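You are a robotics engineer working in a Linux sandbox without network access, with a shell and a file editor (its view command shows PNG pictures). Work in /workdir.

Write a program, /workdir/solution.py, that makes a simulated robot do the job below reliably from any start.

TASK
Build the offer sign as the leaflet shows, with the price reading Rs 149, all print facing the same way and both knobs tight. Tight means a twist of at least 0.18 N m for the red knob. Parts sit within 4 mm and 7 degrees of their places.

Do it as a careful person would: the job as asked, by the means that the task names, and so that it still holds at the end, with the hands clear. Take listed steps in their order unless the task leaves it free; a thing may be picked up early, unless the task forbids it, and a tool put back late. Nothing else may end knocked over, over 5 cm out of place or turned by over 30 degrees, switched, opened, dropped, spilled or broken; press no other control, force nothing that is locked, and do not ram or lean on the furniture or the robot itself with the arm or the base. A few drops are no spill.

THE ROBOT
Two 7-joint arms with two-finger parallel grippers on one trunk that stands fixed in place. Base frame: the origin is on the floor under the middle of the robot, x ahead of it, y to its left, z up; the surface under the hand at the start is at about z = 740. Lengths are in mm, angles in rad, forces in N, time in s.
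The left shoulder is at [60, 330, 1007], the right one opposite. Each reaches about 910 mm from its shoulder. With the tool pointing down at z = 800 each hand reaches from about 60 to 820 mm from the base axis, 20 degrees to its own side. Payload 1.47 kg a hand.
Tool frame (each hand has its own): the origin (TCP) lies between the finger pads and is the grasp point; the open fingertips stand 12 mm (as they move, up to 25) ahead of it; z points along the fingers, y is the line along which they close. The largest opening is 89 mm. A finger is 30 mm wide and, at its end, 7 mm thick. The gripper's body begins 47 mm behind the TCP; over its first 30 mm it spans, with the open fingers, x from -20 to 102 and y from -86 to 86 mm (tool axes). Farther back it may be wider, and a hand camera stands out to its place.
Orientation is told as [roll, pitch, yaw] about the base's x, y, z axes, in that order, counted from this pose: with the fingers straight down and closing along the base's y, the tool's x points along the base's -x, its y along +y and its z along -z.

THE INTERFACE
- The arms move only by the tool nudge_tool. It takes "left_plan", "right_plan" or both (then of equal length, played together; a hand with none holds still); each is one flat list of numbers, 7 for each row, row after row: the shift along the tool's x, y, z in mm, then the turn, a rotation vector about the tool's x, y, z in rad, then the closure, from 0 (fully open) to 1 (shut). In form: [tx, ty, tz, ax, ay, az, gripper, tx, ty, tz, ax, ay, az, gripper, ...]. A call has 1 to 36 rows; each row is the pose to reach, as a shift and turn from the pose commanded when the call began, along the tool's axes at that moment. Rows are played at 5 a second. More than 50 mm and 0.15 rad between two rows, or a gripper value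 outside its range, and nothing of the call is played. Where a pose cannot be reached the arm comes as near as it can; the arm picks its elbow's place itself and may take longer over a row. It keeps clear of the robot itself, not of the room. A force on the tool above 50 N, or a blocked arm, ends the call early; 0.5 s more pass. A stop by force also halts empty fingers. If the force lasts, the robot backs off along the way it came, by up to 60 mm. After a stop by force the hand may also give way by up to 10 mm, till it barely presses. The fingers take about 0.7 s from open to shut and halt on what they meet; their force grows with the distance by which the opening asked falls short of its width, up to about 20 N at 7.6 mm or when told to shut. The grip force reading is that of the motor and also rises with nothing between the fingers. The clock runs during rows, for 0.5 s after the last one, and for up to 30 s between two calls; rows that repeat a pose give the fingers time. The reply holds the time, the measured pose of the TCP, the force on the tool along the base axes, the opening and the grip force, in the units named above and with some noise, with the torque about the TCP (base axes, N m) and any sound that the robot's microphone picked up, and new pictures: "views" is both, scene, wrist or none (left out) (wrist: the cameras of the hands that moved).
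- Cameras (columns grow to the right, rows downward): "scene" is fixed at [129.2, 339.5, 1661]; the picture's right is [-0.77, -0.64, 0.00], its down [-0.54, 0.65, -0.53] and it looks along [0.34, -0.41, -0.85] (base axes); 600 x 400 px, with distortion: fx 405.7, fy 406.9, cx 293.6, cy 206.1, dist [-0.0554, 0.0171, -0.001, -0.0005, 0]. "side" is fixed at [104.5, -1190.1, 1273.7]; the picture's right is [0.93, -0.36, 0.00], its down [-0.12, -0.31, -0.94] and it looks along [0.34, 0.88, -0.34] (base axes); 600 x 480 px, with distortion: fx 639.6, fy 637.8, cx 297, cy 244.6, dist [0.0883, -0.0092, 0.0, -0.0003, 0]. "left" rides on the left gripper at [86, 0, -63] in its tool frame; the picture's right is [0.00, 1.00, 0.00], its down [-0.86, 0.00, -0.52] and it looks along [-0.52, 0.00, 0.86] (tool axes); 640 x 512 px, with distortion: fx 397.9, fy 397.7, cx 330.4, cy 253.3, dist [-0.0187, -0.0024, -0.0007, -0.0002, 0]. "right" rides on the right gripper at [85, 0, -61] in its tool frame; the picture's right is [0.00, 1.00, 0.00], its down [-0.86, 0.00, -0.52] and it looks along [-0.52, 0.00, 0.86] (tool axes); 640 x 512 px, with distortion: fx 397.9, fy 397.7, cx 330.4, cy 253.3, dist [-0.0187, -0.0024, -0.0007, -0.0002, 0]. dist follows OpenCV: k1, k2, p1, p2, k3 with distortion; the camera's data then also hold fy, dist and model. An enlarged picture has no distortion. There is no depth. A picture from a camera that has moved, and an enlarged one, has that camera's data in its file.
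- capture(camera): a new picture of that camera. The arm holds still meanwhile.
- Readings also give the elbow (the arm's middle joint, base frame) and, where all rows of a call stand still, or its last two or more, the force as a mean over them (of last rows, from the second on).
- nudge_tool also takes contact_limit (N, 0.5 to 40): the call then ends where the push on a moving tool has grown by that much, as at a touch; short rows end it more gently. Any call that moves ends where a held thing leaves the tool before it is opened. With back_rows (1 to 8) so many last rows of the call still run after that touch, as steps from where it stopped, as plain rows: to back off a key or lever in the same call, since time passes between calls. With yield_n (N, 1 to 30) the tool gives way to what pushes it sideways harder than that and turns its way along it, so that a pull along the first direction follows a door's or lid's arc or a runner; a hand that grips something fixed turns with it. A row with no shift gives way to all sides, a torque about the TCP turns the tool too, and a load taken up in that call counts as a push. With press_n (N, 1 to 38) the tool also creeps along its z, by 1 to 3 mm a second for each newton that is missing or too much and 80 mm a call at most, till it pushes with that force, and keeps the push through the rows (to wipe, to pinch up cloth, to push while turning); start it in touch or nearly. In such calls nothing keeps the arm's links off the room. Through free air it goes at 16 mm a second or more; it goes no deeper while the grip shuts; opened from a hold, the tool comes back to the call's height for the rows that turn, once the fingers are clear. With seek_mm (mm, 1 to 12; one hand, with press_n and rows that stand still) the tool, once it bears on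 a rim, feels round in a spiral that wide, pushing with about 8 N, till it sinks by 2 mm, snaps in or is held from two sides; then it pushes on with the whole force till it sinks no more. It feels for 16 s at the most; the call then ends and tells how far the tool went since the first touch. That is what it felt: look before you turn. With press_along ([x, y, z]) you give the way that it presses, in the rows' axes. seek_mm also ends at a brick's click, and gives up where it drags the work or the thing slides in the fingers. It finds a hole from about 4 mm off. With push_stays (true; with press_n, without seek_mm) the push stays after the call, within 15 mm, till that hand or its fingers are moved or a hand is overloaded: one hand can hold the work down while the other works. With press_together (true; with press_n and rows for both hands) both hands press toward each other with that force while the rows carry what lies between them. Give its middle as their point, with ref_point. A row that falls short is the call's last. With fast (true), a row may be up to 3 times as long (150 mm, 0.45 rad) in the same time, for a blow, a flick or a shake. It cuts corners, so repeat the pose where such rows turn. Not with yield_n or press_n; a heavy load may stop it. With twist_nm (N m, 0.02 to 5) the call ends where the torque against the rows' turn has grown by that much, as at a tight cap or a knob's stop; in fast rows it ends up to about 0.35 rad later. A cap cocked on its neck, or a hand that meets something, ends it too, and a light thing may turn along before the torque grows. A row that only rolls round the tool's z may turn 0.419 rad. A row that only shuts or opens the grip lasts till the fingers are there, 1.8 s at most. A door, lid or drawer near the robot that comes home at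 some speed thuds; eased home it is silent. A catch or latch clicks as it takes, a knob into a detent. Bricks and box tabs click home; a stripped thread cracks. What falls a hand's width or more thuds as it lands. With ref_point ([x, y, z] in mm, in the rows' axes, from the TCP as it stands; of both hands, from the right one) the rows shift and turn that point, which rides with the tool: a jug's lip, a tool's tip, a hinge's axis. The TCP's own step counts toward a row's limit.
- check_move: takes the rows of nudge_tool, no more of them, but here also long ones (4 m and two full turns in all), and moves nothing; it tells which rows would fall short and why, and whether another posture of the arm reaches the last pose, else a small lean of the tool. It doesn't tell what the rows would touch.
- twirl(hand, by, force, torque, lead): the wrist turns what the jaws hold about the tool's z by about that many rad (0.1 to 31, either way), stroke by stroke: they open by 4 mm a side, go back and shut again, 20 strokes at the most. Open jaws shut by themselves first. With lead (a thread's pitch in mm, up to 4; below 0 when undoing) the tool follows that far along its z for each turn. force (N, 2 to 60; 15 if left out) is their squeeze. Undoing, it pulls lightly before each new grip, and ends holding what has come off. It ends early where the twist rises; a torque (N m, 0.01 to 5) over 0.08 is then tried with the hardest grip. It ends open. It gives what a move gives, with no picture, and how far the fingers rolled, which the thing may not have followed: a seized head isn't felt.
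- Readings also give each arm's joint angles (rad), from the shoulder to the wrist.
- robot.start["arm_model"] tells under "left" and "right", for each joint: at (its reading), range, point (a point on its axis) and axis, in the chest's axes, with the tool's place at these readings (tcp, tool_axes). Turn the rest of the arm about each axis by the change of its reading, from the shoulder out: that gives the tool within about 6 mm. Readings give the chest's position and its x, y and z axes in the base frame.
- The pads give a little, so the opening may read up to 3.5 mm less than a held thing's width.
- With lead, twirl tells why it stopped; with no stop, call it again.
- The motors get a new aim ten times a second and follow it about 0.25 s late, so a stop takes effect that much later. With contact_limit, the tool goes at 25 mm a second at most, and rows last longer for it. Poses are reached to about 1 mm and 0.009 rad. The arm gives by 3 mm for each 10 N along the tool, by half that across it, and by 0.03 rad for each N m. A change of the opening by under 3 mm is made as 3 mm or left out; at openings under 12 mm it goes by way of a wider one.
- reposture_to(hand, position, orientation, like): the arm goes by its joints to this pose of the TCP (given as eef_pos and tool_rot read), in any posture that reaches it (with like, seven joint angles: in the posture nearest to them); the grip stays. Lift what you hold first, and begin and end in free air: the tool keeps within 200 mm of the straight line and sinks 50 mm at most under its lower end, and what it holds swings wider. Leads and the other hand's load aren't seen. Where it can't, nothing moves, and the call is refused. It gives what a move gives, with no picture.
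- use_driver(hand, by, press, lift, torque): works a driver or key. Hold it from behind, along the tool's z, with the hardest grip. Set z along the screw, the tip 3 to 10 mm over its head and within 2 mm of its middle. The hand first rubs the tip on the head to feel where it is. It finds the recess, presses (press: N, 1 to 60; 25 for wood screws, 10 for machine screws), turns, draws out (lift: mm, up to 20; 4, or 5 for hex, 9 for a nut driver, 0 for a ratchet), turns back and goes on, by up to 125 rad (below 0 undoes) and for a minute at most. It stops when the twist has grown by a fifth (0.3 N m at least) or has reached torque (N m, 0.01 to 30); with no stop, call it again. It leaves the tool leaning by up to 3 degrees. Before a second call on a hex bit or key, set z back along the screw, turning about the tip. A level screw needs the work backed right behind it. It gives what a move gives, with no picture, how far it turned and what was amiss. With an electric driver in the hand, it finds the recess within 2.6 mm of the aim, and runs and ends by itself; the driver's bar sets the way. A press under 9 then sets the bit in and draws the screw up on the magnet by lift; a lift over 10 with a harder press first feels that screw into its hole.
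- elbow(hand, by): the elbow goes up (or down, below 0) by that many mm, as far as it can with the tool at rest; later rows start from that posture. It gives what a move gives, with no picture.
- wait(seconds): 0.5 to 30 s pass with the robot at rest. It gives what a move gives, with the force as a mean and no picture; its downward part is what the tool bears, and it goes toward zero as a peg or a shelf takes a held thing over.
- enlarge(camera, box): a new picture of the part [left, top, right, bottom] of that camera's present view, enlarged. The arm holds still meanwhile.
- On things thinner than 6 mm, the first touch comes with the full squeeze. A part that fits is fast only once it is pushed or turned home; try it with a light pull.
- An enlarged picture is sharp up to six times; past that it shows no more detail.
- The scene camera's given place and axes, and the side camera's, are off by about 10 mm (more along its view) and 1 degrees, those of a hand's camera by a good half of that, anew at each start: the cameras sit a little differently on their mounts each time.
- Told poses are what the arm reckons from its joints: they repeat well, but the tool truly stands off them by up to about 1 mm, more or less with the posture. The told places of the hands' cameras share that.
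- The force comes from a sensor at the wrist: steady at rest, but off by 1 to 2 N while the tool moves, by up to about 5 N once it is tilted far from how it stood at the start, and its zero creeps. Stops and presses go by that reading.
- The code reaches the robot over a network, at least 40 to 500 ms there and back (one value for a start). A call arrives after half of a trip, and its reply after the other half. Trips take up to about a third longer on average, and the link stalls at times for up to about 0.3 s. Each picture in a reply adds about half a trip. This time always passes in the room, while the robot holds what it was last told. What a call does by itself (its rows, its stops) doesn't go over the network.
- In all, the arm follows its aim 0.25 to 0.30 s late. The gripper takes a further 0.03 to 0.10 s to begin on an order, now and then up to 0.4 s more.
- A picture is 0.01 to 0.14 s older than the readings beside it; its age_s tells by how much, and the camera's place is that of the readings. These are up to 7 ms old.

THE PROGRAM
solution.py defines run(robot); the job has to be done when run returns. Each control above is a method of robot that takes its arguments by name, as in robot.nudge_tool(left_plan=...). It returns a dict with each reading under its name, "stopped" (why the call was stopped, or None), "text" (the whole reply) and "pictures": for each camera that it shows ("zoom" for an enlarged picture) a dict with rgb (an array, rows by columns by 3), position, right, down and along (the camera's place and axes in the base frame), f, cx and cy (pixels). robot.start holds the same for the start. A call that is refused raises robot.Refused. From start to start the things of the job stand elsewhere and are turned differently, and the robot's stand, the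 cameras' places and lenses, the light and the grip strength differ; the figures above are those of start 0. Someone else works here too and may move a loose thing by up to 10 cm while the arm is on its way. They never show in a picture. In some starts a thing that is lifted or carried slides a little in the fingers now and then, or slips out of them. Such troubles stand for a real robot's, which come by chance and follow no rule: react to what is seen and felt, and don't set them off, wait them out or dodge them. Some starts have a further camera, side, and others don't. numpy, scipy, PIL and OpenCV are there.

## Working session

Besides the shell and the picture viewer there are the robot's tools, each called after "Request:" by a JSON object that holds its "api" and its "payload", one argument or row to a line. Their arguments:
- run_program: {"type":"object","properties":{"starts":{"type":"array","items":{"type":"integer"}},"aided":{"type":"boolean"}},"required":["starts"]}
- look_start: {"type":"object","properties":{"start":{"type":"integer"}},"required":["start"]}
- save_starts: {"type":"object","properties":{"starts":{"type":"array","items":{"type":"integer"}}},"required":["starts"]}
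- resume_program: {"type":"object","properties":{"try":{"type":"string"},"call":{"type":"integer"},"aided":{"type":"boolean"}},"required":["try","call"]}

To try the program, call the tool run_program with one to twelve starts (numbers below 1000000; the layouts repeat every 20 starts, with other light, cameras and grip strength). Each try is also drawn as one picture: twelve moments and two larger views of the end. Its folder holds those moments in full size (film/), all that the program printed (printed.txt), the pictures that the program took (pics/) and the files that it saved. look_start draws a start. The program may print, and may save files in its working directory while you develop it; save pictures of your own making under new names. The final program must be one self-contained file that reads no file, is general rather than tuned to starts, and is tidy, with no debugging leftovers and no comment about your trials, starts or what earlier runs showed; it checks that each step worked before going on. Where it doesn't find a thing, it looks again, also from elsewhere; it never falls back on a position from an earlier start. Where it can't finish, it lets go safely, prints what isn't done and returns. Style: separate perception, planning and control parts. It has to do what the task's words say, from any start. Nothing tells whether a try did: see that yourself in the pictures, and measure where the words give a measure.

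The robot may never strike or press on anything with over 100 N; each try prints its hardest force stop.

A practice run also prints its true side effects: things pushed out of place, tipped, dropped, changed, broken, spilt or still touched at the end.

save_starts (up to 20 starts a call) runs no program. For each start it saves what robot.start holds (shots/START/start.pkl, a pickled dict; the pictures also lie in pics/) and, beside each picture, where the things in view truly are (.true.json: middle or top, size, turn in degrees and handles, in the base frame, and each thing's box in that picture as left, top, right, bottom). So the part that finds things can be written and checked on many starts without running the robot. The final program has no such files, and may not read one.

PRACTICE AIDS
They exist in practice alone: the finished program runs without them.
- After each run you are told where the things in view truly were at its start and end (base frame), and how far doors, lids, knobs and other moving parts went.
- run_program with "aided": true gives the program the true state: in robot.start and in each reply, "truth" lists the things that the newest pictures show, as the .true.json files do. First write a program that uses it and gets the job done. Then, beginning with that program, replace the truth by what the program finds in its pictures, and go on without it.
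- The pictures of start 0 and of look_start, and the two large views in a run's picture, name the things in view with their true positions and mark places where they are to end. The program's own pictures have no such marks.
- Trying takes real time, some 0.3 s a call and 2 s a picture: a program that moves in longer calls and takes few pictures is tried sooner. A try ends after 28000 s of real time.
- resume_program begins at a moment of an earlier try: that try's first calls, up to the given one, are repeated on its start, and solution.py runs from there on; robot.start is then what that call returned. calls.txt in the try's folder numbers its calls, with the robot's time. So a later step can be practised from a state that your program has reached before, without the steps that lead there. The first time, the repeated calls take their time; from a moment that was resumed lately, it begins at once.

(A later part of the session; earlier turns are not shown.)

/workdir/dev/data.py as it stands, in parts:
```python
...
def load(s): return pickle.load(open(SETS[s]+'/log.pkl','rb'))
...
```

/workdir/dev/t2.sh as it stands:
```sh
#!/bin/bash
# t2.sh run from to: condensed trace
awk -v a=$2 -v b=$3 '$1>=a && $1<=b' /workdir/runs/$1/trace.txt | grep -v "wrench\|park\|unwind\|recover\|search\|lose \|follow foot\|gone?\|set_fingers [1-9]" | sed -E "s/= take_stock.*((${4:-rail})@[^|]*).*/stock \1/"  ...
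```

```bash
cd /workdir && cat > /tmp/fa.py <<'E'
import pickle,sys,glob,numpy as np
from scipy.spatial.transform import Rotation as R
np.set_printoptions(precision=0,suppress=True)
TD=np.diag([-1,1,-1.])
for d in sys.argv[1:]:
    s,log=pickle.load(open(d+'/rec.pkl','rb'))
    for i,(n,k,q) in enumerate(log):
        if 'leant' in q['text']:
            h='left' if 'left forearm' in q['text'] or 'left upper' in q['text'] or 'left elbow' in q['text'] else 'right'
            for j in (i-1,i):
                q=log[j][2]
                if h+'_eef_pos' not in q: continue
                M=R.from_euler('xyz',q[h+'_tool_rot']).as_matrix()@TD; p=np.array(q[h+'_eef_pos'])
                print(d[-8:],j,'tcp',p,'z',(M[:,2]*100),'x',M[:,0]*100,'wrist',p-246.7*M[:,2],'elbow',np.array(q[h+'_elbow']),np.round(q[h+'_joint angles'],1).tolist())
E
python /tmp/fa.py runs/049_start206 runs/049_start200 runs/049_start202; grep -l "leant" runs/04[0-8]*/trace.txt runs/03*/trace.txt | head
```

```text
start206 229 tcp [799.  70. 854.] z [ 65. -42. -63.] x [-53. -85.   1.] wrist [ 638.  174. 1010.] elbow [ 323.  311. 1145.] [-0.0, 0.9, 0.5, 1.5, 0.0, -0.1, -2.0]
start206 229 tcp [799.  70. 854.] z [ 65. -42. -63.] x [-53. -85.   1.] wrist [ 638.  174. 1010.] elbow [ 323.  311. 1145.] [-0.0, 0.9, 0.5, 1.5, 0.0, -0.1, -2.0]
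start206 230 tcp [798.  69. 854.] z [ 65. -42. -63.] x [-53. -85.   1.] wrist [ 638.  173. 1010.] elbow [ 323.  311. 1145.] [-0.0, 0.9, 0.5, 1.5, 0.0, -0.1, -2.0]
start206 230 tcp [798.  69. 854.] z [ 65. -42. -63.] x [-53. -85.   1.] wrist [ 638.  173. 1010.] elbow [ 323.  311. 1145.] [-0.0, 0.9, 0.5, 1.5, 0.0, -0.1, -2.0]
start206 231 tcp [774.  83. 873.] z [ 65. -42. -64.] x [-53. -85.   2.] wrist [ 614.  187. 1030.] elbow [ 306.  326. 1174.] [-0.1, 0.8, 0.5, 1.7, 0.0, -0.1, -2.0]
start206 231 tcp [774.  83. 873.] z [ 65. -42. -64.] x [-53. -85.   2.] wrist [ 614.  187. 1030.] elbow [ 306.  326. 1174.] [-0.1, 0.8, 0.5, 1.7, 0.0, -0.1, -2.0]
start206 232 tcp [794.  72. 815.] z [ 64. -42. -64.] x [-53. -85.   2.] wrist [635. 175. 973.] elbow [ 332.  311. 1126.] [-0.0, 1.0, 0.4, 1.5, -0.0, -0.1, -2.0]
start206 235 tcp [793.  73. 793.] z [ 59. -50. -63.] x [-60. -80.   7.] wrist [647. 197. 948.] elbow [ 344.  346. 1096.] [-0.2, 1.1, 0.6, 1.5, -0.1, -0.1, -2.1]
start206 235 tcp [793.  73. 793.] z [ 59. -50. -63.] x [-60. -80.   7.] wrist [647. 197. 948.] elbow [ 344.  346. 1096.] [-0.2, 1.1, 0.6, 1.5, -0.1, -0.1, -2.1]
start206 236 tcp [792.  72. 781.] z [ 59. -50. -63.] x [-61. -79.   6.] wrist [646. 197. 936.] elbow [ 346.  346. 1088.] [-0.2, 1.2, 0.6, 1.5, -0.1, -0.1, -2.2]
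start200 268 tcp [626. 120. 773.] z [ 76.  13. -63.] x [-17.  99.  -1.] wrist [437.  88. 929.] elbow [ 155.   81. 1139.] [1.4, 1.0, -0.9, 2.2, 0.1, -0.3, 2.6]
start200 269 tcp [626. 120. 774.] z [ 77.  12. -63.] x [-16.  99.  -1.] wrist [437.  90. 930.] elbow [ 156.   82. 1140.] [1.4, 1.0, -0.9, 2.2, 0.1, -0.3, 2.6]
start200 269 tcp [626. 120. 774.] z [ 77.  12. -63.] x [-16.  99.  -1.] wrist [437.  90. 930.] elbow [ 156.   82. 1140.] [1.4, 1.0, -0.9, 2.2, 0.1, -0.3, 2.6]
start200 270 tcp [610. 118. 786.] z [ 77.  12. -63.] x [-16.  99.  -1.] wrist [421.  88. 942.] elbow [ 139.   82. 1152.] [1.4, 1.0, -0.9, 2.3, 0.1, -0.3, 2.6]
start202 143 tcp [750. 104. 791.] z [ 49. -59. -65.] x [-77. -64.   0.] wrist [629. 249. 950.] elbow [ 327.  455. 1047.] [-0.6, 1.3, 1.0, 1.6, -1.1, 0.2, -1.7]
```

View /workdir/runs/049_start206/film.png

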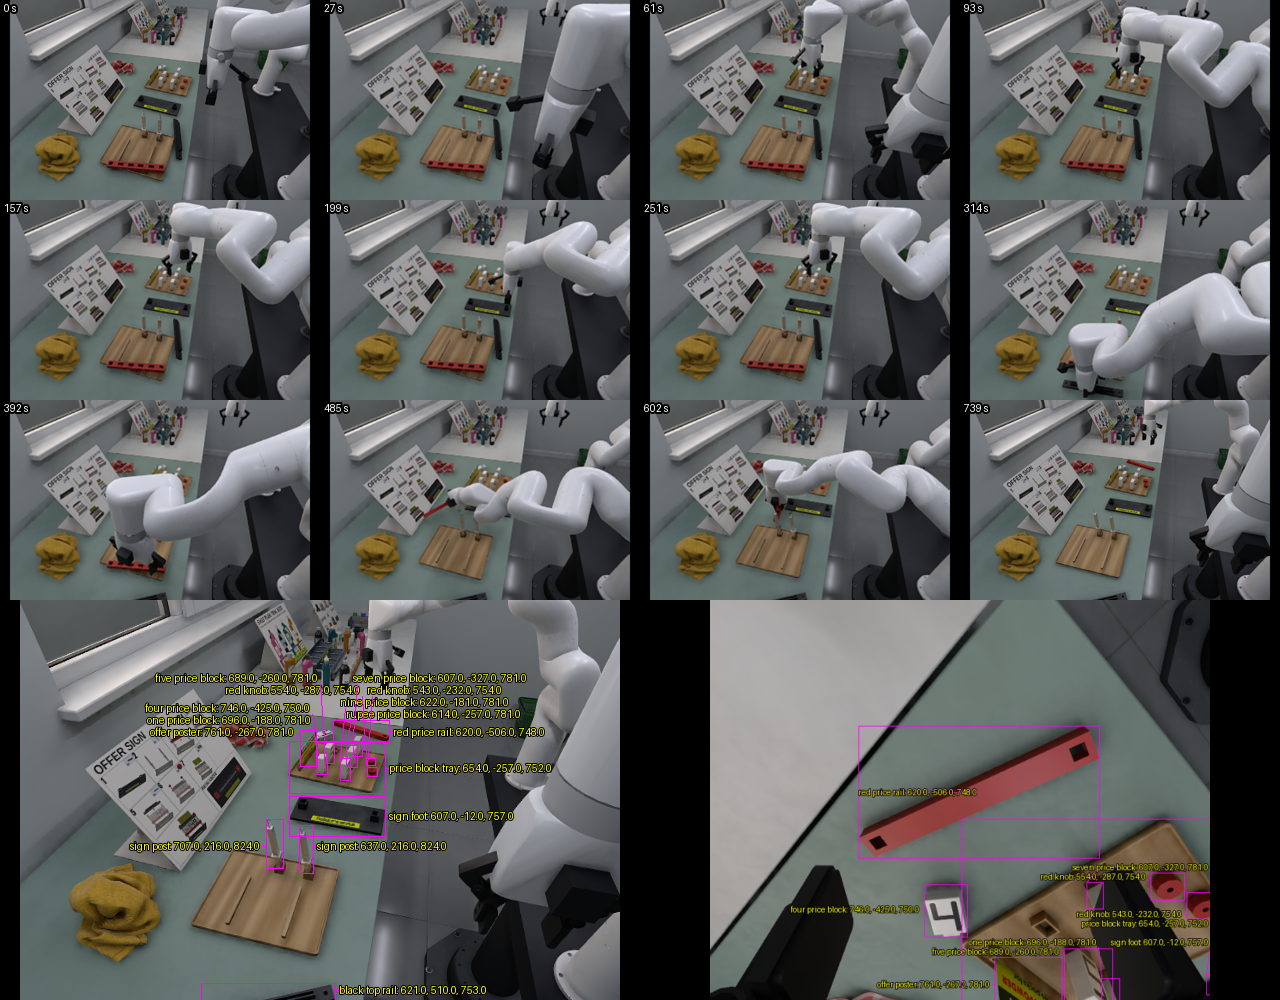

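```bash
cd /workdir && cat src/d_find.py
```

```text
from c_vision import *

# =============================================================================
# Perception: the foot, and the cameras' places on the hands
# =============================================================================


def level(T, height=TABLE):
    """The upright pose at T's place and heading."""
    return pose((*T[:2, 3], height), turn(EZ, heading(T[:3, 0])))


def foot_sightings(view, others=()):
    """Fits of the foot to one picture, wherever it shows a yellow label on a dark plate."""
    dark, found = tone_slice([view], "dark", TABLE + PLATE_TOP), []
    for place, yaw in rectangles(tone_slice([view], "yellow", TABLE + PLATE_TOP), 131, 19, 0.25, 4):
        for angle in (yaw, yaw + 180):
            T = pose((*place, TABLE), turn(EZ, angle)) @ pose((0, -LABEL_Y, 0))
            plate = apply(T, np.mgrid[-100:101:20, -15:41:14, 0:1].reshape(3, -1).T)
            if map_values(dark, plate).mean() > 0.45:
                body = Body("foot", T)
                result = fit(body, [view], spread(body.centred, (6, 6, 12), (1, 1, 3)), others)
                if result.support > 0.6 and abs(result.pose[2, 3] - TABLE) < 25 and lean(result.pose) < 4:
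                    found.append((view, result))
    return found


def agreeing(sightings):
    """The best-supported group of sightings that put the foot in one place."""
    groups = [[other for other in sightings if np.all(np.less(gap(other[1].pose, one.pose), (32, 6)))]
              for _, one in sightings]
    return max(groups, key=lambda group: sum(result.support ** 4 for _, result in group), default=[])


def jaw_sighting(views):
    """A fit of the open fingers, which stay sharp in the mean of one camera's pictures."""
    view = copy.copy(views[0])
    view.image, view.screens = np.mean([other.image for other in views], axis=0), []
    return view, fit(Body("jaws", view.tool), [view], spread(view.tool, 5, 0.5), rounds=(1.0, 0.6, 0.25))


def calibrate(camera, sightings, views):
    """Works out how a camera really sits on its hand, from sightings of the foot and of its own fingers.

    Returns the foot's pose, or None if the views disagree.
    """
    def record(view, result):
        frame = spread(result.pose, 1, np.degrees(1))
        doubt = np.linalg.inv(frame.T @ result.information @ frame + np.diag([1e-3] * 3 + [100] * 3))
        doubt += np.diag([0.3] * 3 + [0.001] * 3) ** 2
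        return view, inverse(view.pose) @ result.pose, np.linalg.cholesky(np.linalg.inv(doubt)).T

    def miss(x, anchor, view, seen, weight):
        return weight @ difference(inverse(anchor) @ view.told @ stepped(np.eye(4), x[:6]) @ seen, np.eye(4))

    def misfit(x):
        return np.concatenate([*(miss(x, stepped(guess, x[6:]), *entry) for entry in records),
                               *(miss(x, entry[0].tool, *entry) for entry in jaws),
                               x / ([10] * 3 + [0.02] * 3 + [50, 50, 1, 0.002, 0.002, 0.2])])

    records = [record(*sighting) for sighting in sightings]
    jaws = [record(view, result) for view, result in [jaw_sighting(views)] if result.shares[0] > 0.85]
    while len(records) >= 3:
        guess = level(records[-1][0].told @ records[-1][1])
        x = least_squares(misfit, np.zeros(12), loss="soft_l1", f_scale=2, x_scale=([1] * 3 + [0.003] * 3) * 2).x
        misses = np.linalg.norm(misfit(x).reshape(-1, 6), axis=1)[:len(records)]
        if misses.max() < 6:
            camera.error = stepped(np.eye(4), x[:6])
            return level(stepped(guess, x[6:]))
        del records[misses.argmax()]
    return None


# =============================================================================
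# Perception: finding loose parts
# =============================================================================

LONG_PARTS = "price rail", "top rail", "poster"
ROLLS = [turn(EX, angle) for angle in (0, 40, -40, 90, -90, 180)]
UPENDED = pose((0, 0, 76), turn(EY, 180))
FLAT = [turn(EZ, way) @ turn(EX, 90 - rise) for way in (90, -90) for rise in (0, 30)]
# For each kind: the tone, height, length and width of what shows from above, and the attitudes that show so.
OUTLINES = {
    "price rail": [("red", 16, 226, 26, ROLLS)],
    "top rail": [("black", 16, 226, 26, ROLLS)],
    "knob": [("red", 16, 25, 25, [np.eye(3), turn(EX, 180)]),
             ("red", 22, 26, 14, [turn(EX, 90), turn(EX, -90)])],
    "block": [("white", 65, 38, 20, [np.eye(3), turn(EX, 180)]),
              ("white", 20, 58, 38, FLAT),
              ("white", 37, 58, 20, [turn(EY, angle) for angle in (90, -90, 45, -45)])],
    "post": [("white", 58, 20, 20, [turn(EZ, yaw) for yaw in (0, 30, 60)]),
             ("white", 14, 140, 12, [turn(EY, 93), turn(EY, -93)])],
    "poster": [("yellow", 45, 150, 14, [np.eye(3), turn(EZ, 180)])],
}


def resting(shape, rotation, place, floor):
    """The pose in which a shape with this attitude has its middle over the place and rests on the floor."""
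    middle = rotation @ shape.middle
    return pose((*(place[:2] - middle[:2]), floor - (shape.corners @ rotation[2]).min()), rotation)


def best_views(body, views, others, count):
    """The views that show most of a body, and largest."""
    points, merits = apply(body.pose, body.shape.core), []
    for view in views:
        inside = view.project(points)[1] & (body.kind != "poster" or faces(view, body.pose))
        share = (inside & ~view.hides(points, others, body)).mean() if inside.any() else 0
        merits.append((share > 0.3) * share ** 2 / np.linalg.norm(body.middle - view.pose[:3, 3]))
    return [views[k] for k in np.argsort(merits)[::-1][:count] if merits[k] > 0]


def rests(body, others, table):
    """Whether a body lies on the table, or may lie on a tray or on another body; on its head it needs a flat floor."""
    under = table.raised + sum(map(footprint, others))
    borne = map_values(under, apply(body.pose, body.shape.skin)).any()
    return -4 < body.bottom - TABLE < (6 if not borne else 12 if body.pose[2, 2] < -0.9 else 30)


def best_guess(guesses, views, others, table):
    """Fits each guess roughly and the better ones closely, and returns the best that rests on something."""
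    def merit(pair):
        return pair[0].evidence + 4 * pair[0].pose[2, 2]

    kind = guesses[0].kind
    views = max((best_views(guess, views, others, 4) for guess in guesses[:2]), key=len)
    if len(views) < 2:
        return None
    turns = np.array((12, 4, 4) if "rail" in kind else (3, 1, 5) if kind == "poster" else (10, 10, 10))
    for shifts, share, rounds, keep in ((5, 1, (1.0,), 3), (2, 0.4, (1.0, 0.35), 1)):
        fits = [(fit(guess, views, spread(guess.centred, shifts, share * turns), others, rounds), guess.shape)
                for guess in guesses]
        guesses = [Body(kind, result.pose, shape, views, result.support)
                   for result, shape in sorted(fits, key=merit, reverse=True)]
        guesses = [guess for guess in guesses if guess.support > 0.3 and rests(guess, others, table)][:keep]
        if guesses and kind == "block":
            poses = [guesses[0].pose, guesses[0].pose @ UPENDED]
            guesses += [Body(kind, max(poses, key=lambda T: T[2, 2]), SHAPES[text]) for text in ("1", "Rs")]
            guesses += [Body(kind, poses[1], guesses[0].shape)] * (keep > 1)
    if guesses and kind in LONG_PARTS:
        shunt(guesses[0], views, others)
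    return guesses[0] if guesses else None


def overlaps(body, other):
    """Whether a body's core reaches into another. The poster is so thin that what leans on it may seem to cut it."""
    depth = -distance(apply(inverse(other.pose) @ body.pose, body.shape.core), other.shape.boxes)
    return depth > (4 if "poster" in (body.kind, other.kind) and body.kind != other.kind else 0)


def detect(kind, views, others, table):
    """All parts of a kind that the views show on the table apart from the other bodies, the surest first."""
    found = []
    for tone, height, length, width, attitudes in OUTLINES[kind]:
        known, plane = [*others, *sure(found)], tone_slice(views, tone, TABLE + height) * table.open
        for other in known:
            if other.bottom < TABLE + height < other.top + 12 and other.kind != "foot":
                plane *= 1 - cv2.dilate(footprint(other), disc(3))
        for place, yaw in rectangles(plane, length, width, 0.25, 10):
            guesses = [Body(kind, resting(SHAPES[kind], turn(EZ, yaw) @ attitude, place, TABLE + floor))
                       for attitude in attitudes
                       for floor in ((2, 14) if "rail" in kind and attitude[2, 2] == 1 else (5,))]
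            found += filter(None, [best_guess(guesses, views, known, table)])
    kept = []
    for body in sorted(found, key=lambda body: -body.support):
        if not any(overlaps(body, other) or overlaps(other, body) for other in [*others, *kept]):
            kept.append(body)
    return kept


def sure(bodies):
    return [body for body in bodies if body.support > 0.7]


# =============================================================================
# Perception: print
# =============================================================================

HALF_TURN = pose(rotation=turn(EZ, 180))


def face_picture(body, view, others, xs, y, zs):
    """A body's front as a view shows it, or None if it is hidden, far off or seen too obliquely."""
    x, z = np.meshgrid(xs, zs)
    points = apply(body.pose, np.stack([x, np.full(x.shape, y), z], axis=-1))
    eye = apply(inverse(body.pose), view.pose[:3, 3]) - (0, y, zs.mean())
    pixels, inside = view.project(points)
    if (-eye[1] / (eye @ eye) < 1 / 1000 or not inside.all()
            or view.hides(points[2:-2:3, 2:-2:3].reshape(-1, 3), others, body).mean() > 0.22):
        return None
    return sample(view.image, pixels)


def glyph(text):
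    """A block's face at one pixel to the mm."""
    half = BLOCK_WIDTHS[text] // 2 - 2
    canvas = np.ones((53 * 4, (2 * half + 1) * 4), np.float32)
    for stroke in STROKES[text]:
        cv2.polylines(canvas, [(np.array(stroke) + (half, -12)) * 4 + 2], False, 0, 14 if text == "Rs" else 21)
    return cv2.GaussianBlur(cv2.resize(canvas, None, fx=0.25, fy=0.25, interpolation=cv2.INTER_AREA), (0, 0), 1.2)


def likeness(face, text):
    matches = cv2.matchTemplate(face, glyph(text), cv2.TM_CCOEFF_NORMED)
    return matches[:, matches.shape[1] // 2 - 4:][:, :9].max()


def read_block(body, views, others):
    """What a block's front says: a text, "" if it is blank, or None if no view tells.

    A block whose print proves to stand on its head is turned over in the mind.
    """
    scores = []
    for view in views:
        face = face_picture(body, view, others, np.arange(-24.0, 25), -10, np.arange(9.0, 68))
        if face is not None:
            grey = np.ascontiguousarray(face[..., 1])
            ink = 1 - np.percentile(grey[15:50, 12:37], 6) / np.median(grey[15:50, 12:37].max(axis=0))
            scores.append([[(ink > 0.2) * likeness(picture, text) for picture in (grey, cv2.flip(grey, -1))]
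                           for text in STROKES])
    if not scores:
        return None
    both_ways = np.array(max(scores, key=np.max))
    best = both_ways.max(axis=1)
    second, first = np.argsort(best)[-2:]
    if best[first] > 0.68 and best[first] > best[second] + 0.04:
        if both_ways[first, 1] > both_ways[first, 0] + 0.06:
            body.pose = body.pose @ UPENDED
        return list(STROKES)[first]
    return "" if best[first] < 0.45 else None


def read_rail(body, views, others):
    """The rail's name if stars show on its front, "" if that is plain, or None if no view tells."""
    strengths = []
    for view in views:
        face = face_picture(body, view, others, np.arange(-75.0, 76), -13, np.arange(3.0, 13))
        if face is not None and np.median(tone_map(face, view.camera.table_colour, "red")) > 0.5:
            line = gaussian_filter1d(chroma(face)[0][2:-2].mean(axis=0), 2)
            strengths.append(np.median(line[STARS + 75] - (line[STARS + 63] + line[STARS + 87]) / 2))
    return None if not strengths else "price rail" if max(strengths) > 0.08 else ""


# =============================================================================
# Perception: the table and what else stands on it
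# =============================================================================


def disc(radius):
    return cv2.getStructuringElement(cv2.MORPH_ELLIPSE, (2 * int(radius / CELL) + 1,) * 2)


def footprint(body):
    """The map cells under a body."""
    mask = np.zeros(GRID.shape[:2], np.uint8)
    cells = (apply(body.pose, body.shape.corners)[:, :2] - GRID[0, 0]) / CELL + 0.5
    return cv2.fillConvexPoly(mask, cv2.convexHull(cells[:, ::-1].astype(np.int32)), 1)


def patches(mask, least):
    """The outlines of a mask's patches that cover at least so many square mm."""
    outlines = cv2.findContours(mask.astype(np.uint8), cv2.RETR_EXTERNAL, cv2.CHAIN_APPROX_SIMPLE)[0]
    return [outline for outline in outlines if cv2.contourArea(outline) * CELL ** 2 > least]


class Table:
    """Maps of the table: where it is bare, where parts may lie, its trays, and the clutter on it."""

    def __init__(self, views, foot):
        plain, wood = tone_slice(views, "table", TABLE), tone_slice(views, "wood", TABLE + 10)
        cores = patches(cv2.morphologyEx(np.uint8(plain > 0.25), cv2.MORPH_OPEN, disc(12)), 1e4)
        top = cv2.fillConvexPoly(np.zeros(plain.shape, np.uint8), cv2.convexHull(np.vstack(cores)), 1)
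        self.bare = top & (cv2.dilate(footprint(foot), disc(8)) | (plain > 0.04))
        self.trays = []
        for outline in patches(cv2.morphologyEx(np.uint8(wood > 0.16), cv2.MORPH_OPEN, disc(3)) & top, 1.5e4):
            (column, row), (length, width), angle = cv2.minAreaRect(outline)
            place = pose((*(GRID[0, 0] + CELL * np.array([row, column])), TABLE), turn(EZ, 90 - angle))
            self.trays.append(Body("tray", place, tray_shape(CELL * length, CELL * width)))
        self.raised = sum(map(footprint, self.trays), np.zeros_like(top))
        seen = sum(layer(view, view.clear(), TABLE) for view in views) > 0.5
        clutter = np.maximum.accumulate(top, axis=0) & seen & (self.bare + self.raised == 0)
        clutter = cv2.morphologyEx(cv2.morphologyEx(clutter, cv2.MORPH_CLOSE, disc(6)), cv2.MORPH_OPEN, disc(30))
        self.open = top & (cv2.dilate(clutter, disc(25)) == 0)
        clouds = []
        for height in np.arange(TABLE + 20, TABLE + 340, 20):
            clutter &= cv2.morphologyEx(np.uint8(tone_slice(views, "table", height) < 0.04), cv2.MORPH_CLOSE, disc(20))
            clouds.append(np.pad(GRID[::5, ::5][clutter[::5, ::5] > 0], ((0, 0), (0, 1)), constant_values=height))
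        self.clutter = np.vstack(clouds)

    def tray_under(self, part):
        trays = (tray for tray in self.trays if map_values(cv2.dilate(footprint(tray), disc(15)), part.middle))
        return next(trays, None) if part.bottom > TABLE + 2.5 else None


# =============================================================================
# Perception: what is known of the scene
# =============================================================================

# How many parts of each kind there are, and how well pictures must bear one out.
KIT = {"price rail": (1, 0.6), "top rail": (1, 0.6), "poster": (1, 0.6), "block": (6, 0.42), "post": (2, 0.55),
       "knob": (2, 0.55)}


def family(kind):
    return "block" if kind in BLOCK_WIDTHS else kind


class Scene:
    """The table, the foot with the parts that are fitted to it, and the loose parts."""

    def __init__(self):
        self.table = self.foot = None
        self.fitted, self.loose = [], []
        self.counted = False

    def bodies(self, *apart_from):
        return [body for body in (self.foot, *self.fitted, *self.loose) if body and body not in apart_from]

    def obstacles(self, *apart_from):
        """Points of all that a hand has to keep off. Until the parts are found, a post may stand anywhere."""
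        clouds = [] if self.counted else [lattice((200, -650, TABLE + 165), (900, 650, TABLE + 165), 25)]
        if self.table:
            bodies = [body for body in self.table.trays + self.bodies() if body not in apart_from]
            clouds += [self.table.clutter] + [apply(body.pose, body.shape.skin) for body in bodies]
        return np.vstack(clouds)

    def room(self, *apart_from):
        """A map of the distance to the nearest thing or edge on the table."""
        taken = sum(map(footprint, self.bodies(*apart_from)), self.table.raised)
        return CELL * cv2.distanceTransform(self.table.bare & (taken == 0), cv2.DIST_L2, 5)

    def move_sign(self, foot):
        for body in self.fitted:
            body.pose = foot @ inverse(self.foot.pose) @ body.pose
        self.foot.pose = foot

    def move_tray(self, tray, shift):
        for body in [*(part for part in self.loose if self.table.tray_under(part) is tray), tray]:
            body.pose, body.views = shifted(body.pose, shift), []
        self.table.raised |= footprint(tray)

    def follow_sign(self, views, wider=4):
        """Updates the foot's pose from new views, and tells whether they show it."""
        result = follow(self.foot, views, self.bodies(), self.foot.centred, (2, 2, 0.3), (0.1, 0.1, 1), wider)
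        if result.support > 0.5:
            self.move_sign(level(result.pose))
        return result.support > 0.5

    def follow_part(self, part, views):
        """Updates a loose part's pose from views of which the last is new, and tells whether that shows it.

        If the older views disagree, the part is taken to have slid a little on what it lies on.
        """
        if part.kind in LONG_PARTS and len(views) > 1:
            shunt(part, views, self.bodies())
        result = follow(part, views, self.bodies(), part.centred, 1.5, (2, 1, 1) if "rail" in part.kind else 2, 3)
        if result.shares[-1] < 0.7:
            slid = follow(part, views[-1:], self.bodies(), pose(part.middle), (2, 2, 0.5), (0.5, 0.5, 2), 3)
            if slid.shares[0] > max(0.6, result.shares[-1] + 0.15):
                result, views = slid, views[-1:]
        seen = result.shares[-1] > 0.45 and colour_match(part, result.pose, views[-1:], self.bodies()) > 0.45
        if seen:
            part.pose, part.views, part.support = result.pose, views, result.support
        return seen

    def is_gone(self, part, views, least=2):
        """Whether at least so many views would show a part well, and don't."""
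        others = self.bodies()
        clear = best_views(part, views, others, 3)
        return len(clear) >= least and fit(part, clear, spread(part.centred, 1.5, 1.5), others, (1.0,)).support < 0.36

    def is_lacking(self, part, views):
        """Whether a fitted part has left its place. A block stands in the shade, but hides its red pocket."""
        if family(part.kind) != "block":
            return self.is_gone(part, views, 1)
        pocket = apply(part.pose, lattice((-12, -6, 11.5), (12, 6, 11.5), 3))
        reds = np.concatenate([view.tones_at("red", pocket, self.bodies(), part) for view in views])
        return reds.sum() > 0.6 * len(reds) + 5

    def take_stock(self, views):
        """Forgets the loose parts that the views show to be gone, and looks in them for the missing ones."""
        self.loose = [part for part in self.loose if not self.is_gone(part, views)]
        for kind, (count, least) in KIT.items():
            missing = count - sum(family(body.kind) == kind for body in self.bodies())
            if missing > 0:
                for part in detect(kind, views, self.bodies(), self.table)[:missing]:
                    if part.support > least:
                        part.read = kind not in ("block", "price rail")
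                        self.loose.append(part)
        self.counted = True

    def study(self, part, views):
        """Tells from the views which side of a block or the price rail is its front, and what a block says.

        A part of which only the back shows is turned round in the mind, and stays unread.
        """
        others = self.bodies(part)
        if part.kind == "block":
            better = best_guess([part], views, others, self.table)
            if better:
                part.pose, part.shape, part.views = better.pose, better.shape, better.views
        sides = [Body(part.kind, part.pose @ way, part.shape) for way in (np.eye(4), HALF_TURN)]
        prints = [(read_block if part.kind == "block" else read_rail)(side, views, others) for side in sides]
        if prints[1] and not prints[0] or prints == ["", None]:
            sides, prints = sides[::-1], prints[::-1]
        part.pose = sides[0].pose
        if prints[0] and not prints[1]:
            part.kind, part.shape, part.read = prints[0], SHAPES[prints[0]], True
            part.pose = fit(part, part.views, spread(part.centred, 1.5, 1.5), others, (1.0,)).pose
        return prints
```

```bash
cd /workdir && for r in 202 205 207 208; do echo == $r; grep -v "hardest press" runs/049_start$r/printed.txt | cut -c1-150 | head -24; done
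```

```text
== 202
183s pick !! the top rail has moved
787s pick !! the fingers didn't close on the price rail
896s pick !! the fingers didn't close on the price rail
1007s pick !! the fingers didn't close on the price rail
1098s pick !! the fingers didn't close on the price rail
1204s pick !! the fingers didn't close on the price rail
top rail ok 1 tries 20s ['top rail@[597.4, 101.3, 754.0] y117 l0']
top rail ok 4 tries 229s ['top rail@[666.1, 38.9, 753.9] y129 l89']
price rail ok 1 tries 33s ['price rail@[651.0, 557.7, 749.0] y176 l0']
price rail ok 11 tries 557s ['price rail@[689.6, 630.4, 749.8] y99 l176']
sim 1274s cpu 207s calls 638
== 205
top rail ok 1 tries 35s ['top rail@[495.5, 459.3, 753.8] y171 l0']
top rail ok 2 tries 98s ['top rail@[523.7, 376.7, 751.7] y-2 l115']
price rail ok 2 tries 82s ['price rail@[556.9, 14.9, 754.7] y62 l89']
price rail ok 1 tries 53s ['price rail@[674.9, 61.9, 748.9] y76 l0']
sim 634s cpu 96s calls 275
== 207
252s pick !! there is no clear way for the left hand
279s take_anyhow !! the top rail can't be grasped
657s pick !! the fingers didn't close on the price rail
716s pick !! the fingers didn't close on the price rail
804s pick !! the fingers didn't close on the price rail
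856s pick !! the price rail doesn't come free
885s pick !! the price rail doesn't come free
906s pick !! the fingers met something at the price rail
922s pick !! the fingers met something at the price rail
936s pick !! the fingers met something at the price rail
951s pick !! the fingers met something at the price rail
1086s pick !! there is no clear way for the left hand
top rail ok 5 tries 202s ['top rail@[524.8, 157.1, 750.3] y169 l114']
top rail ok 1 tries 27s ['top rail@[663.0, 511.7, 752.7] y1 l0']
price rail ok 10 tries 373s ['price rail@[604.5, 152.5, 747.8] y174 l0']
price rail ok 7 tries 417s ['price rail@[559.5, 73.8, 753.0] y172 l93']
sim 1450s cpu 203s calls 635
== 208
557s take_anyhow !! the price rail can't be grasped
586s pick !! there is no clear way for the left hand
610s take_anyhow !! the price rail can't be grasped
647s take_anyhow !! the price rail can't be grasped
683s take_anyhow !! the price rail can't be grasped
739s pick !! the fingers didn't close on the price rail
798s take_anyhow !! the price rail can't be grasped
858s take_anyhow !! the price rail can't be grasped
918s take_anyhow !! the price rail can't be grasped
976s take_anyhow !! the price rail can't be grasped
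1034s take_anyhow !! the price rail can't be grasped
1093s take_anyhow !! the price rail can't be grasped
1152s take_anyhow !! the price rail can't be grasped
1212s take_anyhow !! the price rail can't be grasped
1274s take_anyhow !! the price rail can't be grasped
1332s take_anyhow !! the price rail can't be grasped
1390s take_anyhow !! the price rail can't be grasped
1448s take_anyhow !! the price rail can't be grasped
1506s take_anyhow !! the price rail can't be grasped
1570s take_anyhow !! the price rail can't be grasped
1628s take_anyhow !! the price rail can't be grasped
1686s take_anyhow !! the price rail can't be grasped
1744s take_anyhow !! the price rail can't be grasped
1804s take_anyhow !! the price rail can't be grasped
```

```bash
cd /workdir && dev/t2.sh 049_start207 560 1010 "price rail" 140 | cut -c1-140 | head -90
```

```text
 560 #236 p46 follow price rail s0.95 c1.00 [0.98 0.94 0.93 0.97] [193 193 136 337] d [-0.4 -0.2 -0. ] [ 0.7 -0.1 0.1]
 571 #240 p46 = set_fingers 0 -> 29.2 27.6N
 577 #245 p47 follow price rail s0.61 held n217 d [ 0.3 0.1 -4.4] [ 0. 0.5 -0. ]
 584 #246 p47 DROP price rail@[610.0, 121.8, 822.9] y-177 l12
 603 #255 p49 stock price rail@[604.5, 152.5, 747.8] y174 l0 s0.97
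 603 #255 p49 read price rail@[604.5, 152.5, 747.8] y174 l0
 603 #255 p49 = study price rail@[604.5, 152.5, 747.8] y174 l0 [None, None]
 617 #259 p50 = study price rail@[604.5, 152.5, 747.8] y174 l0 ['price rail', None]
 617 #259 p50 = study block@[597.8, -346.2, 781.4] y79 l0 [None, None]
 617 #259 p50 = study block@[536.2, -265.1, 780.6] y79 l0 [None, None]
 617 #259 p50 = study block@[523.5, -336.6, 780.7] y79 l1 [None, None]
 617 #259 p50 take_anyhow price rail@[604.5, 152.5, 747.8] y174 l0
 617 #259 p50 pick price rail@[604.5, 152.5, 747.8] y174 l0 G([0, 9, 37] a[-0.0, -0.3, -0.9] w26)
 626 #262 p51 follow price rail s0.97 c1.00 [1. 1. 0.97] [197 184 339] d [-0.3 -0.1 0.1] [ 0.4 -0. 0. ]
 636 #266 p51 = set_fingers 0 -> 0.0 22.7N
 657 #276 p53 stock price rail@[606.2, 158.2, 747.5] y174 l0 s0.94
 666 #279 p53 read price rail@[606.2, 158.2, 747.5] y174 l0
 666 #279 p53 = study price rail@[606.2, 158.2, 747.5] y174 l0 [None, None]
 675 #283 p54 = study price rail@[606.2, 158.2, 747.5] y174 l0 ['price rail', None]
 675 #283 p54 = study block@[597.8, -346.2, 781.4] y79 l0 [None, None]
 675 #283 p54 = study block@[536.2, -265.1, 780.6] y79 l0 [None, None]
 675 #283 p54 = study block@[523.5, -336.6, 780.7] y79 l1 [None, None]
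 675 #283 p54 take_anyhow price rail@[606.2, 158.2, 747.5] y174 l0
 675 #283 p54 pick price rail@[606.2, 158.2, 747.5] y174 l0 G([0, 7, 37] a[0.0, -0.3, -0.9] w26)
 684 #286 p55 follow price rail s0.96 c1.00 [1. 0.93 0.97] [197 178 340] d [-0.4 -0. 0.3] [ 0.3 -0.1 0. ]
 694 #290 p55 = set_fingers 0 -> 0.0 23.1N
 716 #300 p57 stock price rail@[607.3, 164.0, 748.0] y176 l1 s0.87
 724 #303 p57 read price rail@[607.3, 164.0, 748.0] y176 l1
 724 #303 p57 = study price rail@[607.3, 164.0, 748.0] y176 l1 [None, None]
 733 #307 p58 = study price rail@[607.3, 164.0, 748.0] y176 l1 ['price rail', None]
 733 #307 p58 = study block@[597.8, -346.2, 781.4] y79 l0 [None, None]
 733 #307 p58 = study block@[536.2, -265.1, 780.6] y79 l0 [None, None]
 733 #307 p58 = study block@[523.5, -336.6, 780.7] y79 l1 [None, None]
 733 #307 p58 take_anyhow price rail@[607.3, 164.0, 748.0] y176 l1
 745 #310 p58 pick price rail@[607.3, 164.0, 748.0] y176 l1 G([0, 7, 36] a[-0.0, -0.3, -0.9] w26)
 767 #319 p60 follow price rail s0.98 c1.00 [1. 0.98] [387 330] d [-0.1 0.1 0.3] [-0.8 0.2 -0.2]
 777 #323 p60 = set_fingers 0 -> 0.0 21.7N
 804 #334 p62 stock price rail@[609.0, 181.9, 747.6] y-2 l0 s0.86
 814 #337 p62 read price rail@[609.0, 181.9, 747.6] y-2 l0
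 814 #337 p62 = study price rail@[609.0, 181.9, 747.6] y177 l0 [None, '']
 817 #340 p63 = study price rail@[609.0, 181.9, 747.6] y177 l0 [None, '']
 817 #340 p63 = study block@[597.8, -346.2, 781.4] y79 l0 [None, None]
 817 #340 p63 = study block@[536.2, -265.1, 780.6] y79 l0 [None, None]
 817 #340 p63 = study block@[523.5, -336.6, 780.7] y79 l1 [None, None]
 822 #343 p64 = study price rail@[609.0, 181.9, 747.6] y177 l0 [None, '']
 822 #343 p64 = study block@[597.8, -346.2, 781.4] y79 l0 [None, None]
 822 #343 p64 = study block@[536.2, -265.1, 780.6] y79 l0 [None, None]
 822 #343 p64 = study block@[523.5, -336.6, 780.7] y79 l1 [None, None]
 828 #346 p65 = study price rail@[609.0, 181.9, 747.6] y177 l0 [None, '']
 828 #346 p65 = study block@[597.8, -346.2, 781.4] y79 l0 [None, None]
 828 #346 p65 = study block@[536.2, -265.1, 780.6] y79 l0 [None, None]
 828 #346 p65 = study block@[523.5, -336.6, 780.7] y79 l1 [None, None]
 828 #346 p65 pick price rail@[609.0, 181.9, 747.6] y177 l0 G([25, 0, 28] a[0.0, 0.0, -1.0] w26)
 834 #349 p66 follow price rail s0.88 c1.00 [0.83 0.96 0.87] [259 264 262] d [-0.3 -0.1 -0. ] [ 0.1 -0.2 -0. ]
 849 #353 p66 = set_fingers 0 -> 30.0 27.2N
 856 #357 p66 !! Setback the price rail doesn't come free
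 860 #360 p66 pick price rail@[608.6, 182.1, 747.5] y178 l0 G([45, 0, 28] a[0.0, 0.0, -1.0] w26)
 863 #363 p67 follow price rail s0.78 c1.00 [0.81 0.96 0.88 0.45] [259 264 262 230] d [-0.6 0.2 0. ] [ 0.1 0.2 -0.1]
 863 #363 p67 follow price rail s0.91 c1.00 [0.95] [230] d [ 0.4 -2. -0.1] [ 0. 0.1 -0.1]
 878 #367 p67 = set_fingers 0 -> 30.0 28.0N
 885 #371 p67 !! Setback the price rail doesn't come free
 890 #374 p67 pick price rail@[608.0, 180.3, 747.7] y178 l0 G([-25, 0, 28] a[0.0, 0.0, -1.0] w26)
 900 #380 p69 follow price rail s0.73 c1.00 [0.15 1. 0.94] [231 259 348] d [0.4 2.1 0.3] [ 0.5 0.8 -0.1]
 906 #382 p69 >> nudge_tool {'contact_limit': 6} stopped in row 3 (left hand): the force on the tool changed by as much as was asked; the co
 906 #382 p69 !! Setback the fingers met something at the price rail
 911 #385 p69 pick price rail@[607.5, 178.1, 748.0] y177 l0 G([0, 0, 28] a[0.0, 0.0, -1.0] w26)
 914 #388 p70 follow price rail s0.79 c1.00 [0.14 1. 0.93 0.98] [230 259 348 291] d [-0. 0. 0.1] [-0. -0. 0.]
 922 #390 p70 >> nudge_tool {'contact_limit': 6} stopped in row 3 (left hand): the force on the tool changed by as much as was asked; the co
 922 #390 p70 !! Setback the fingers met something at the price rail
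 926 #393 p70 pick price rail@[607.6, 178.1, 748.1] y177 l0 G([-45, 0, 28] a[0.0, 0.0, -1.0] w26)
 929 #396 p71 follow price rail s0.97 c1.00 [1. 0.94 0.98 0.99] [259 348 291 348] d [ 0.1 -0.1 0.2] [-0.1 -0. -0. ]
 936 #398 p71 >> nudge_tool {'contact_limit': 6} stopped in row 3 (left hand): the force on the tool changed by as much as was asked; the co
 936 #398 p71 !! Setback the fingers met something at the price rail
 941 #401 p71 pick price rail@[607.5, 178.2, 748.3] y177 l0 G([21, 0, 32] a[0.3, 0.0, -1.0] w26)
 944 #404 p72 follow price rail s0.96 c1.00 [0.93 0.98 0.99 0.97] [348 291 348 241] d [-0.1 0.1 -0. ] [-0.3 -0. 0. ]
 951 #406 p72 >> nudge_tool {'contact_limit': 6} stopped in row 3 (left hand): the force on the tool changed by as much as was asked; the co
 951 #406 p72 !! Setback the fingers met something at the price rail
 956 #409 p72 pick price rail@[607.6, 178.1, 748.3] y177 l0 G([-29, 0, 32] a[0.3, 0.0, -1.0] w26)
 959 #412 p73 follow price rail s0.97 c1.00 [0.97 0.99 0.97 0.99] [291 348 241 310] d [-0.2 0. 0.1] [-0.1 0.1 -0. ]
 970 #416 p73 = set_fingers 0 -> 26.0 27.6N
 976 #421 p74 follow price rail s0.95 held n287 d [ 0.1 -0.1 0.1] [-0. 0. -0.1]
 976 #421 p74 GOT price rail ok 10 tries 373s ['price rail@[604.5, 152.5, 747.8] y174 l0']
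 979 #422 p74 DROP price rail@[558.4, 105.7, 832.7] y-179 l7
 999 #431 p76 stock price rail@[559.5, 73.8, 753.0] y172 l93 s0.91 
 999 #431 p76 read price rail@[559.5, 73.8, 753.0] y172 l93
 999 #431 p76 = study price rail@[559.5, 73.4, 753.1] y172 l91 ['price rail', None]
 999 #431 p76 take_anyhow price rail@[559.5, 73.4, 753.1] y172 l91
 999 #431 p76 pick price rail@[559.5, 73.4, 753.1] y172 l91 G([0, -27, 3] a[0.0, 0.9, 0.3] w16)
```

View /workdir/runs/049_start208/film.png

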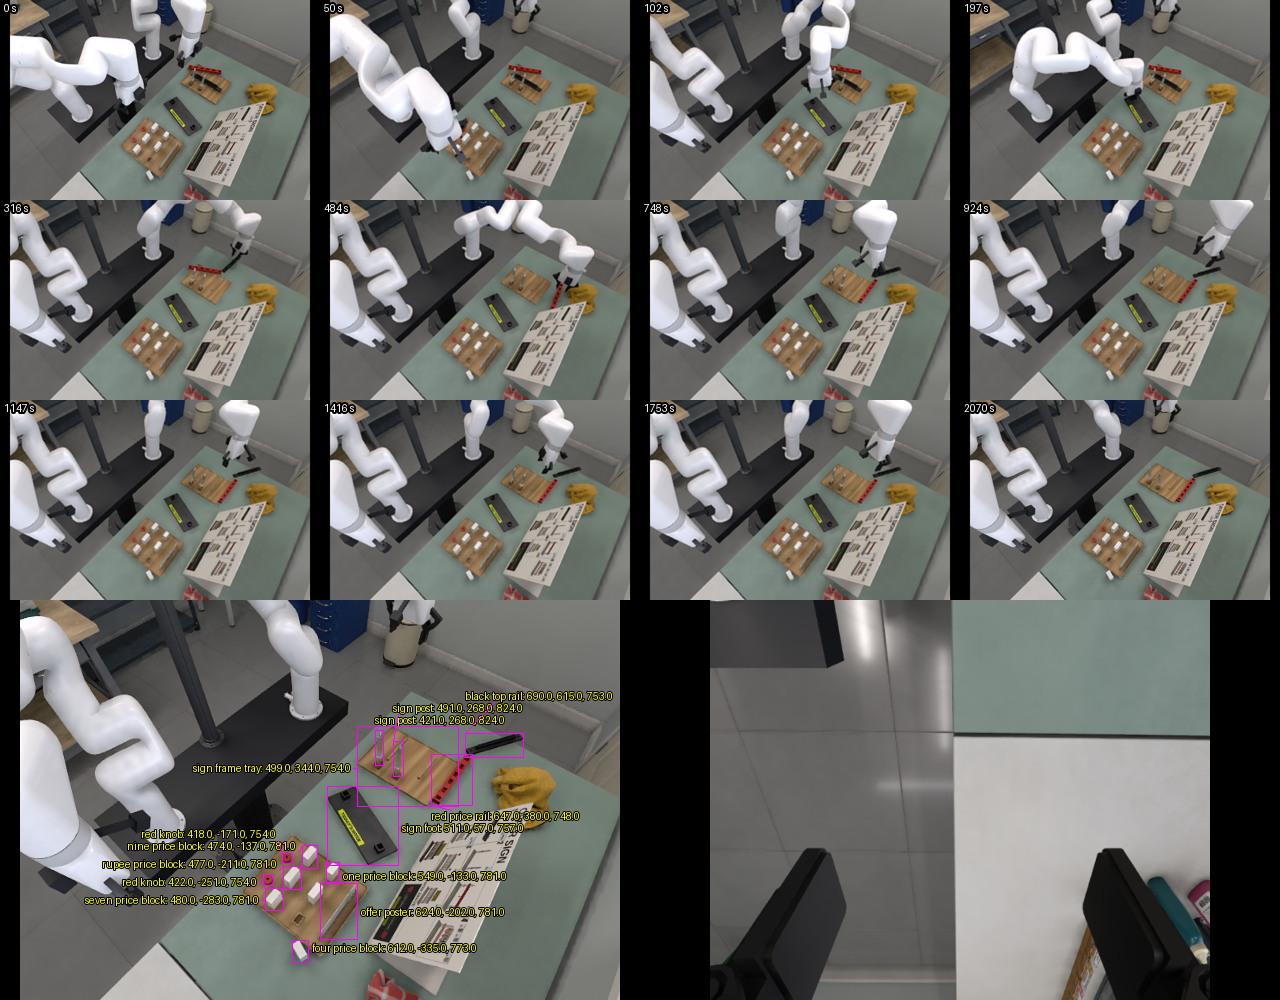

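```bash
cd /workdir && for r in runs/049_*; do echo "== ${r: -3}"; grep -v "hardest press" $r/printed.txt | grep "top rail" | cut -c1-110 | uniq | head -9; done
```

```text
== 200
405s pick !! the top rail has moved
492s pick !! the fingers didn't close on the top rail
top rail ok 2 tries 89s ['top rail@[669.6, 156.3, 750.3] y38 l114']
top rail ok 5 tries 364s ['top rail@[647.2, 152.1, 752.8] y61 l90']
== 201
348s pick !! the fingers met something at the top rail
371s pick !! the top rail has moved
top rail ok 4 tries 117s ['top rail@[622.3, 508.8, 749.8] y15 l117']
top rail ok 3 tries 130s ['top rail@[681.9, 492.7, 753.2] y2 l179']
== 202
183s pick !! the top rail has moved
top rail ok 1 tries 20s ['top rail@[597.4, 101.3, 754.0] y117 l0']
top rail ok 4 tries 229s ['top rail@[666.1, 38.9, 753.9] y129 l89']
== 203
top rail ok 2 tries 105s ['top rail@[604.3, 48.9, 749.7] y4 l115']
top rail ok 1 tries 22s ['top rail@[545.1, 7.5, 752.7] y166 l0']
== 204
top rail FAIL the top rail isn't to be found
== 205
top rail ok 1 tries 35s ['top rail@[495.5, 459.3, 753.8] y171 l0']
top rail ok 2 tries 98s ['top rail@[523.7, 376.7, 751.7] y-2 l115']
== 206
top rail ok 1 tries 23s ['top rail@[646.0, 462.7, 752.0] y4 l0']
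top rail ok 1 tries 22s ['top rail@[687.7, 533.2, 753.0] y167 l0']
== 207
279s take_anyhow !! the top rail can't be grasped
top rail ok 5 tries 202s ['top rail@[524.8, 157.1, 750.3] y169 l114']
top rail ok 1 tries 27s ['top rail@[663.0, 511.7, 752.7] y1 l0']
== 208
top rail ok 1 tries 23s ['top rail@[566.8, 620.5, 753.3] y83 l0']
top rail ok 1 tries 23s ['top rail@[719.9, 595.4, 754.1] y58 l0']
== 209
top rail ok 1 tries 25s ['top rail@[664.6, 29.3, 753.4] y3 l0']
top rail ok 1 tries 37s ['top rail@[642.1, -3.6, 754.3] y163 l0']
== 210
top rail ok 1 tries 23s ['top rail@[678.9, 147.3, 753.4] y100 l0']
top rail ok 1 tries 21s ['top rail@[675.3, -41.5, 752.9] y73 l0']
== 212
top rail ok 1 tries 30s ['top rail@[686.8, -43.5, 753.5] y45 l0']
top rail ok 2 tries 105s ['top rail@[657.8, -58.8, 750.3] y50 l118']
```

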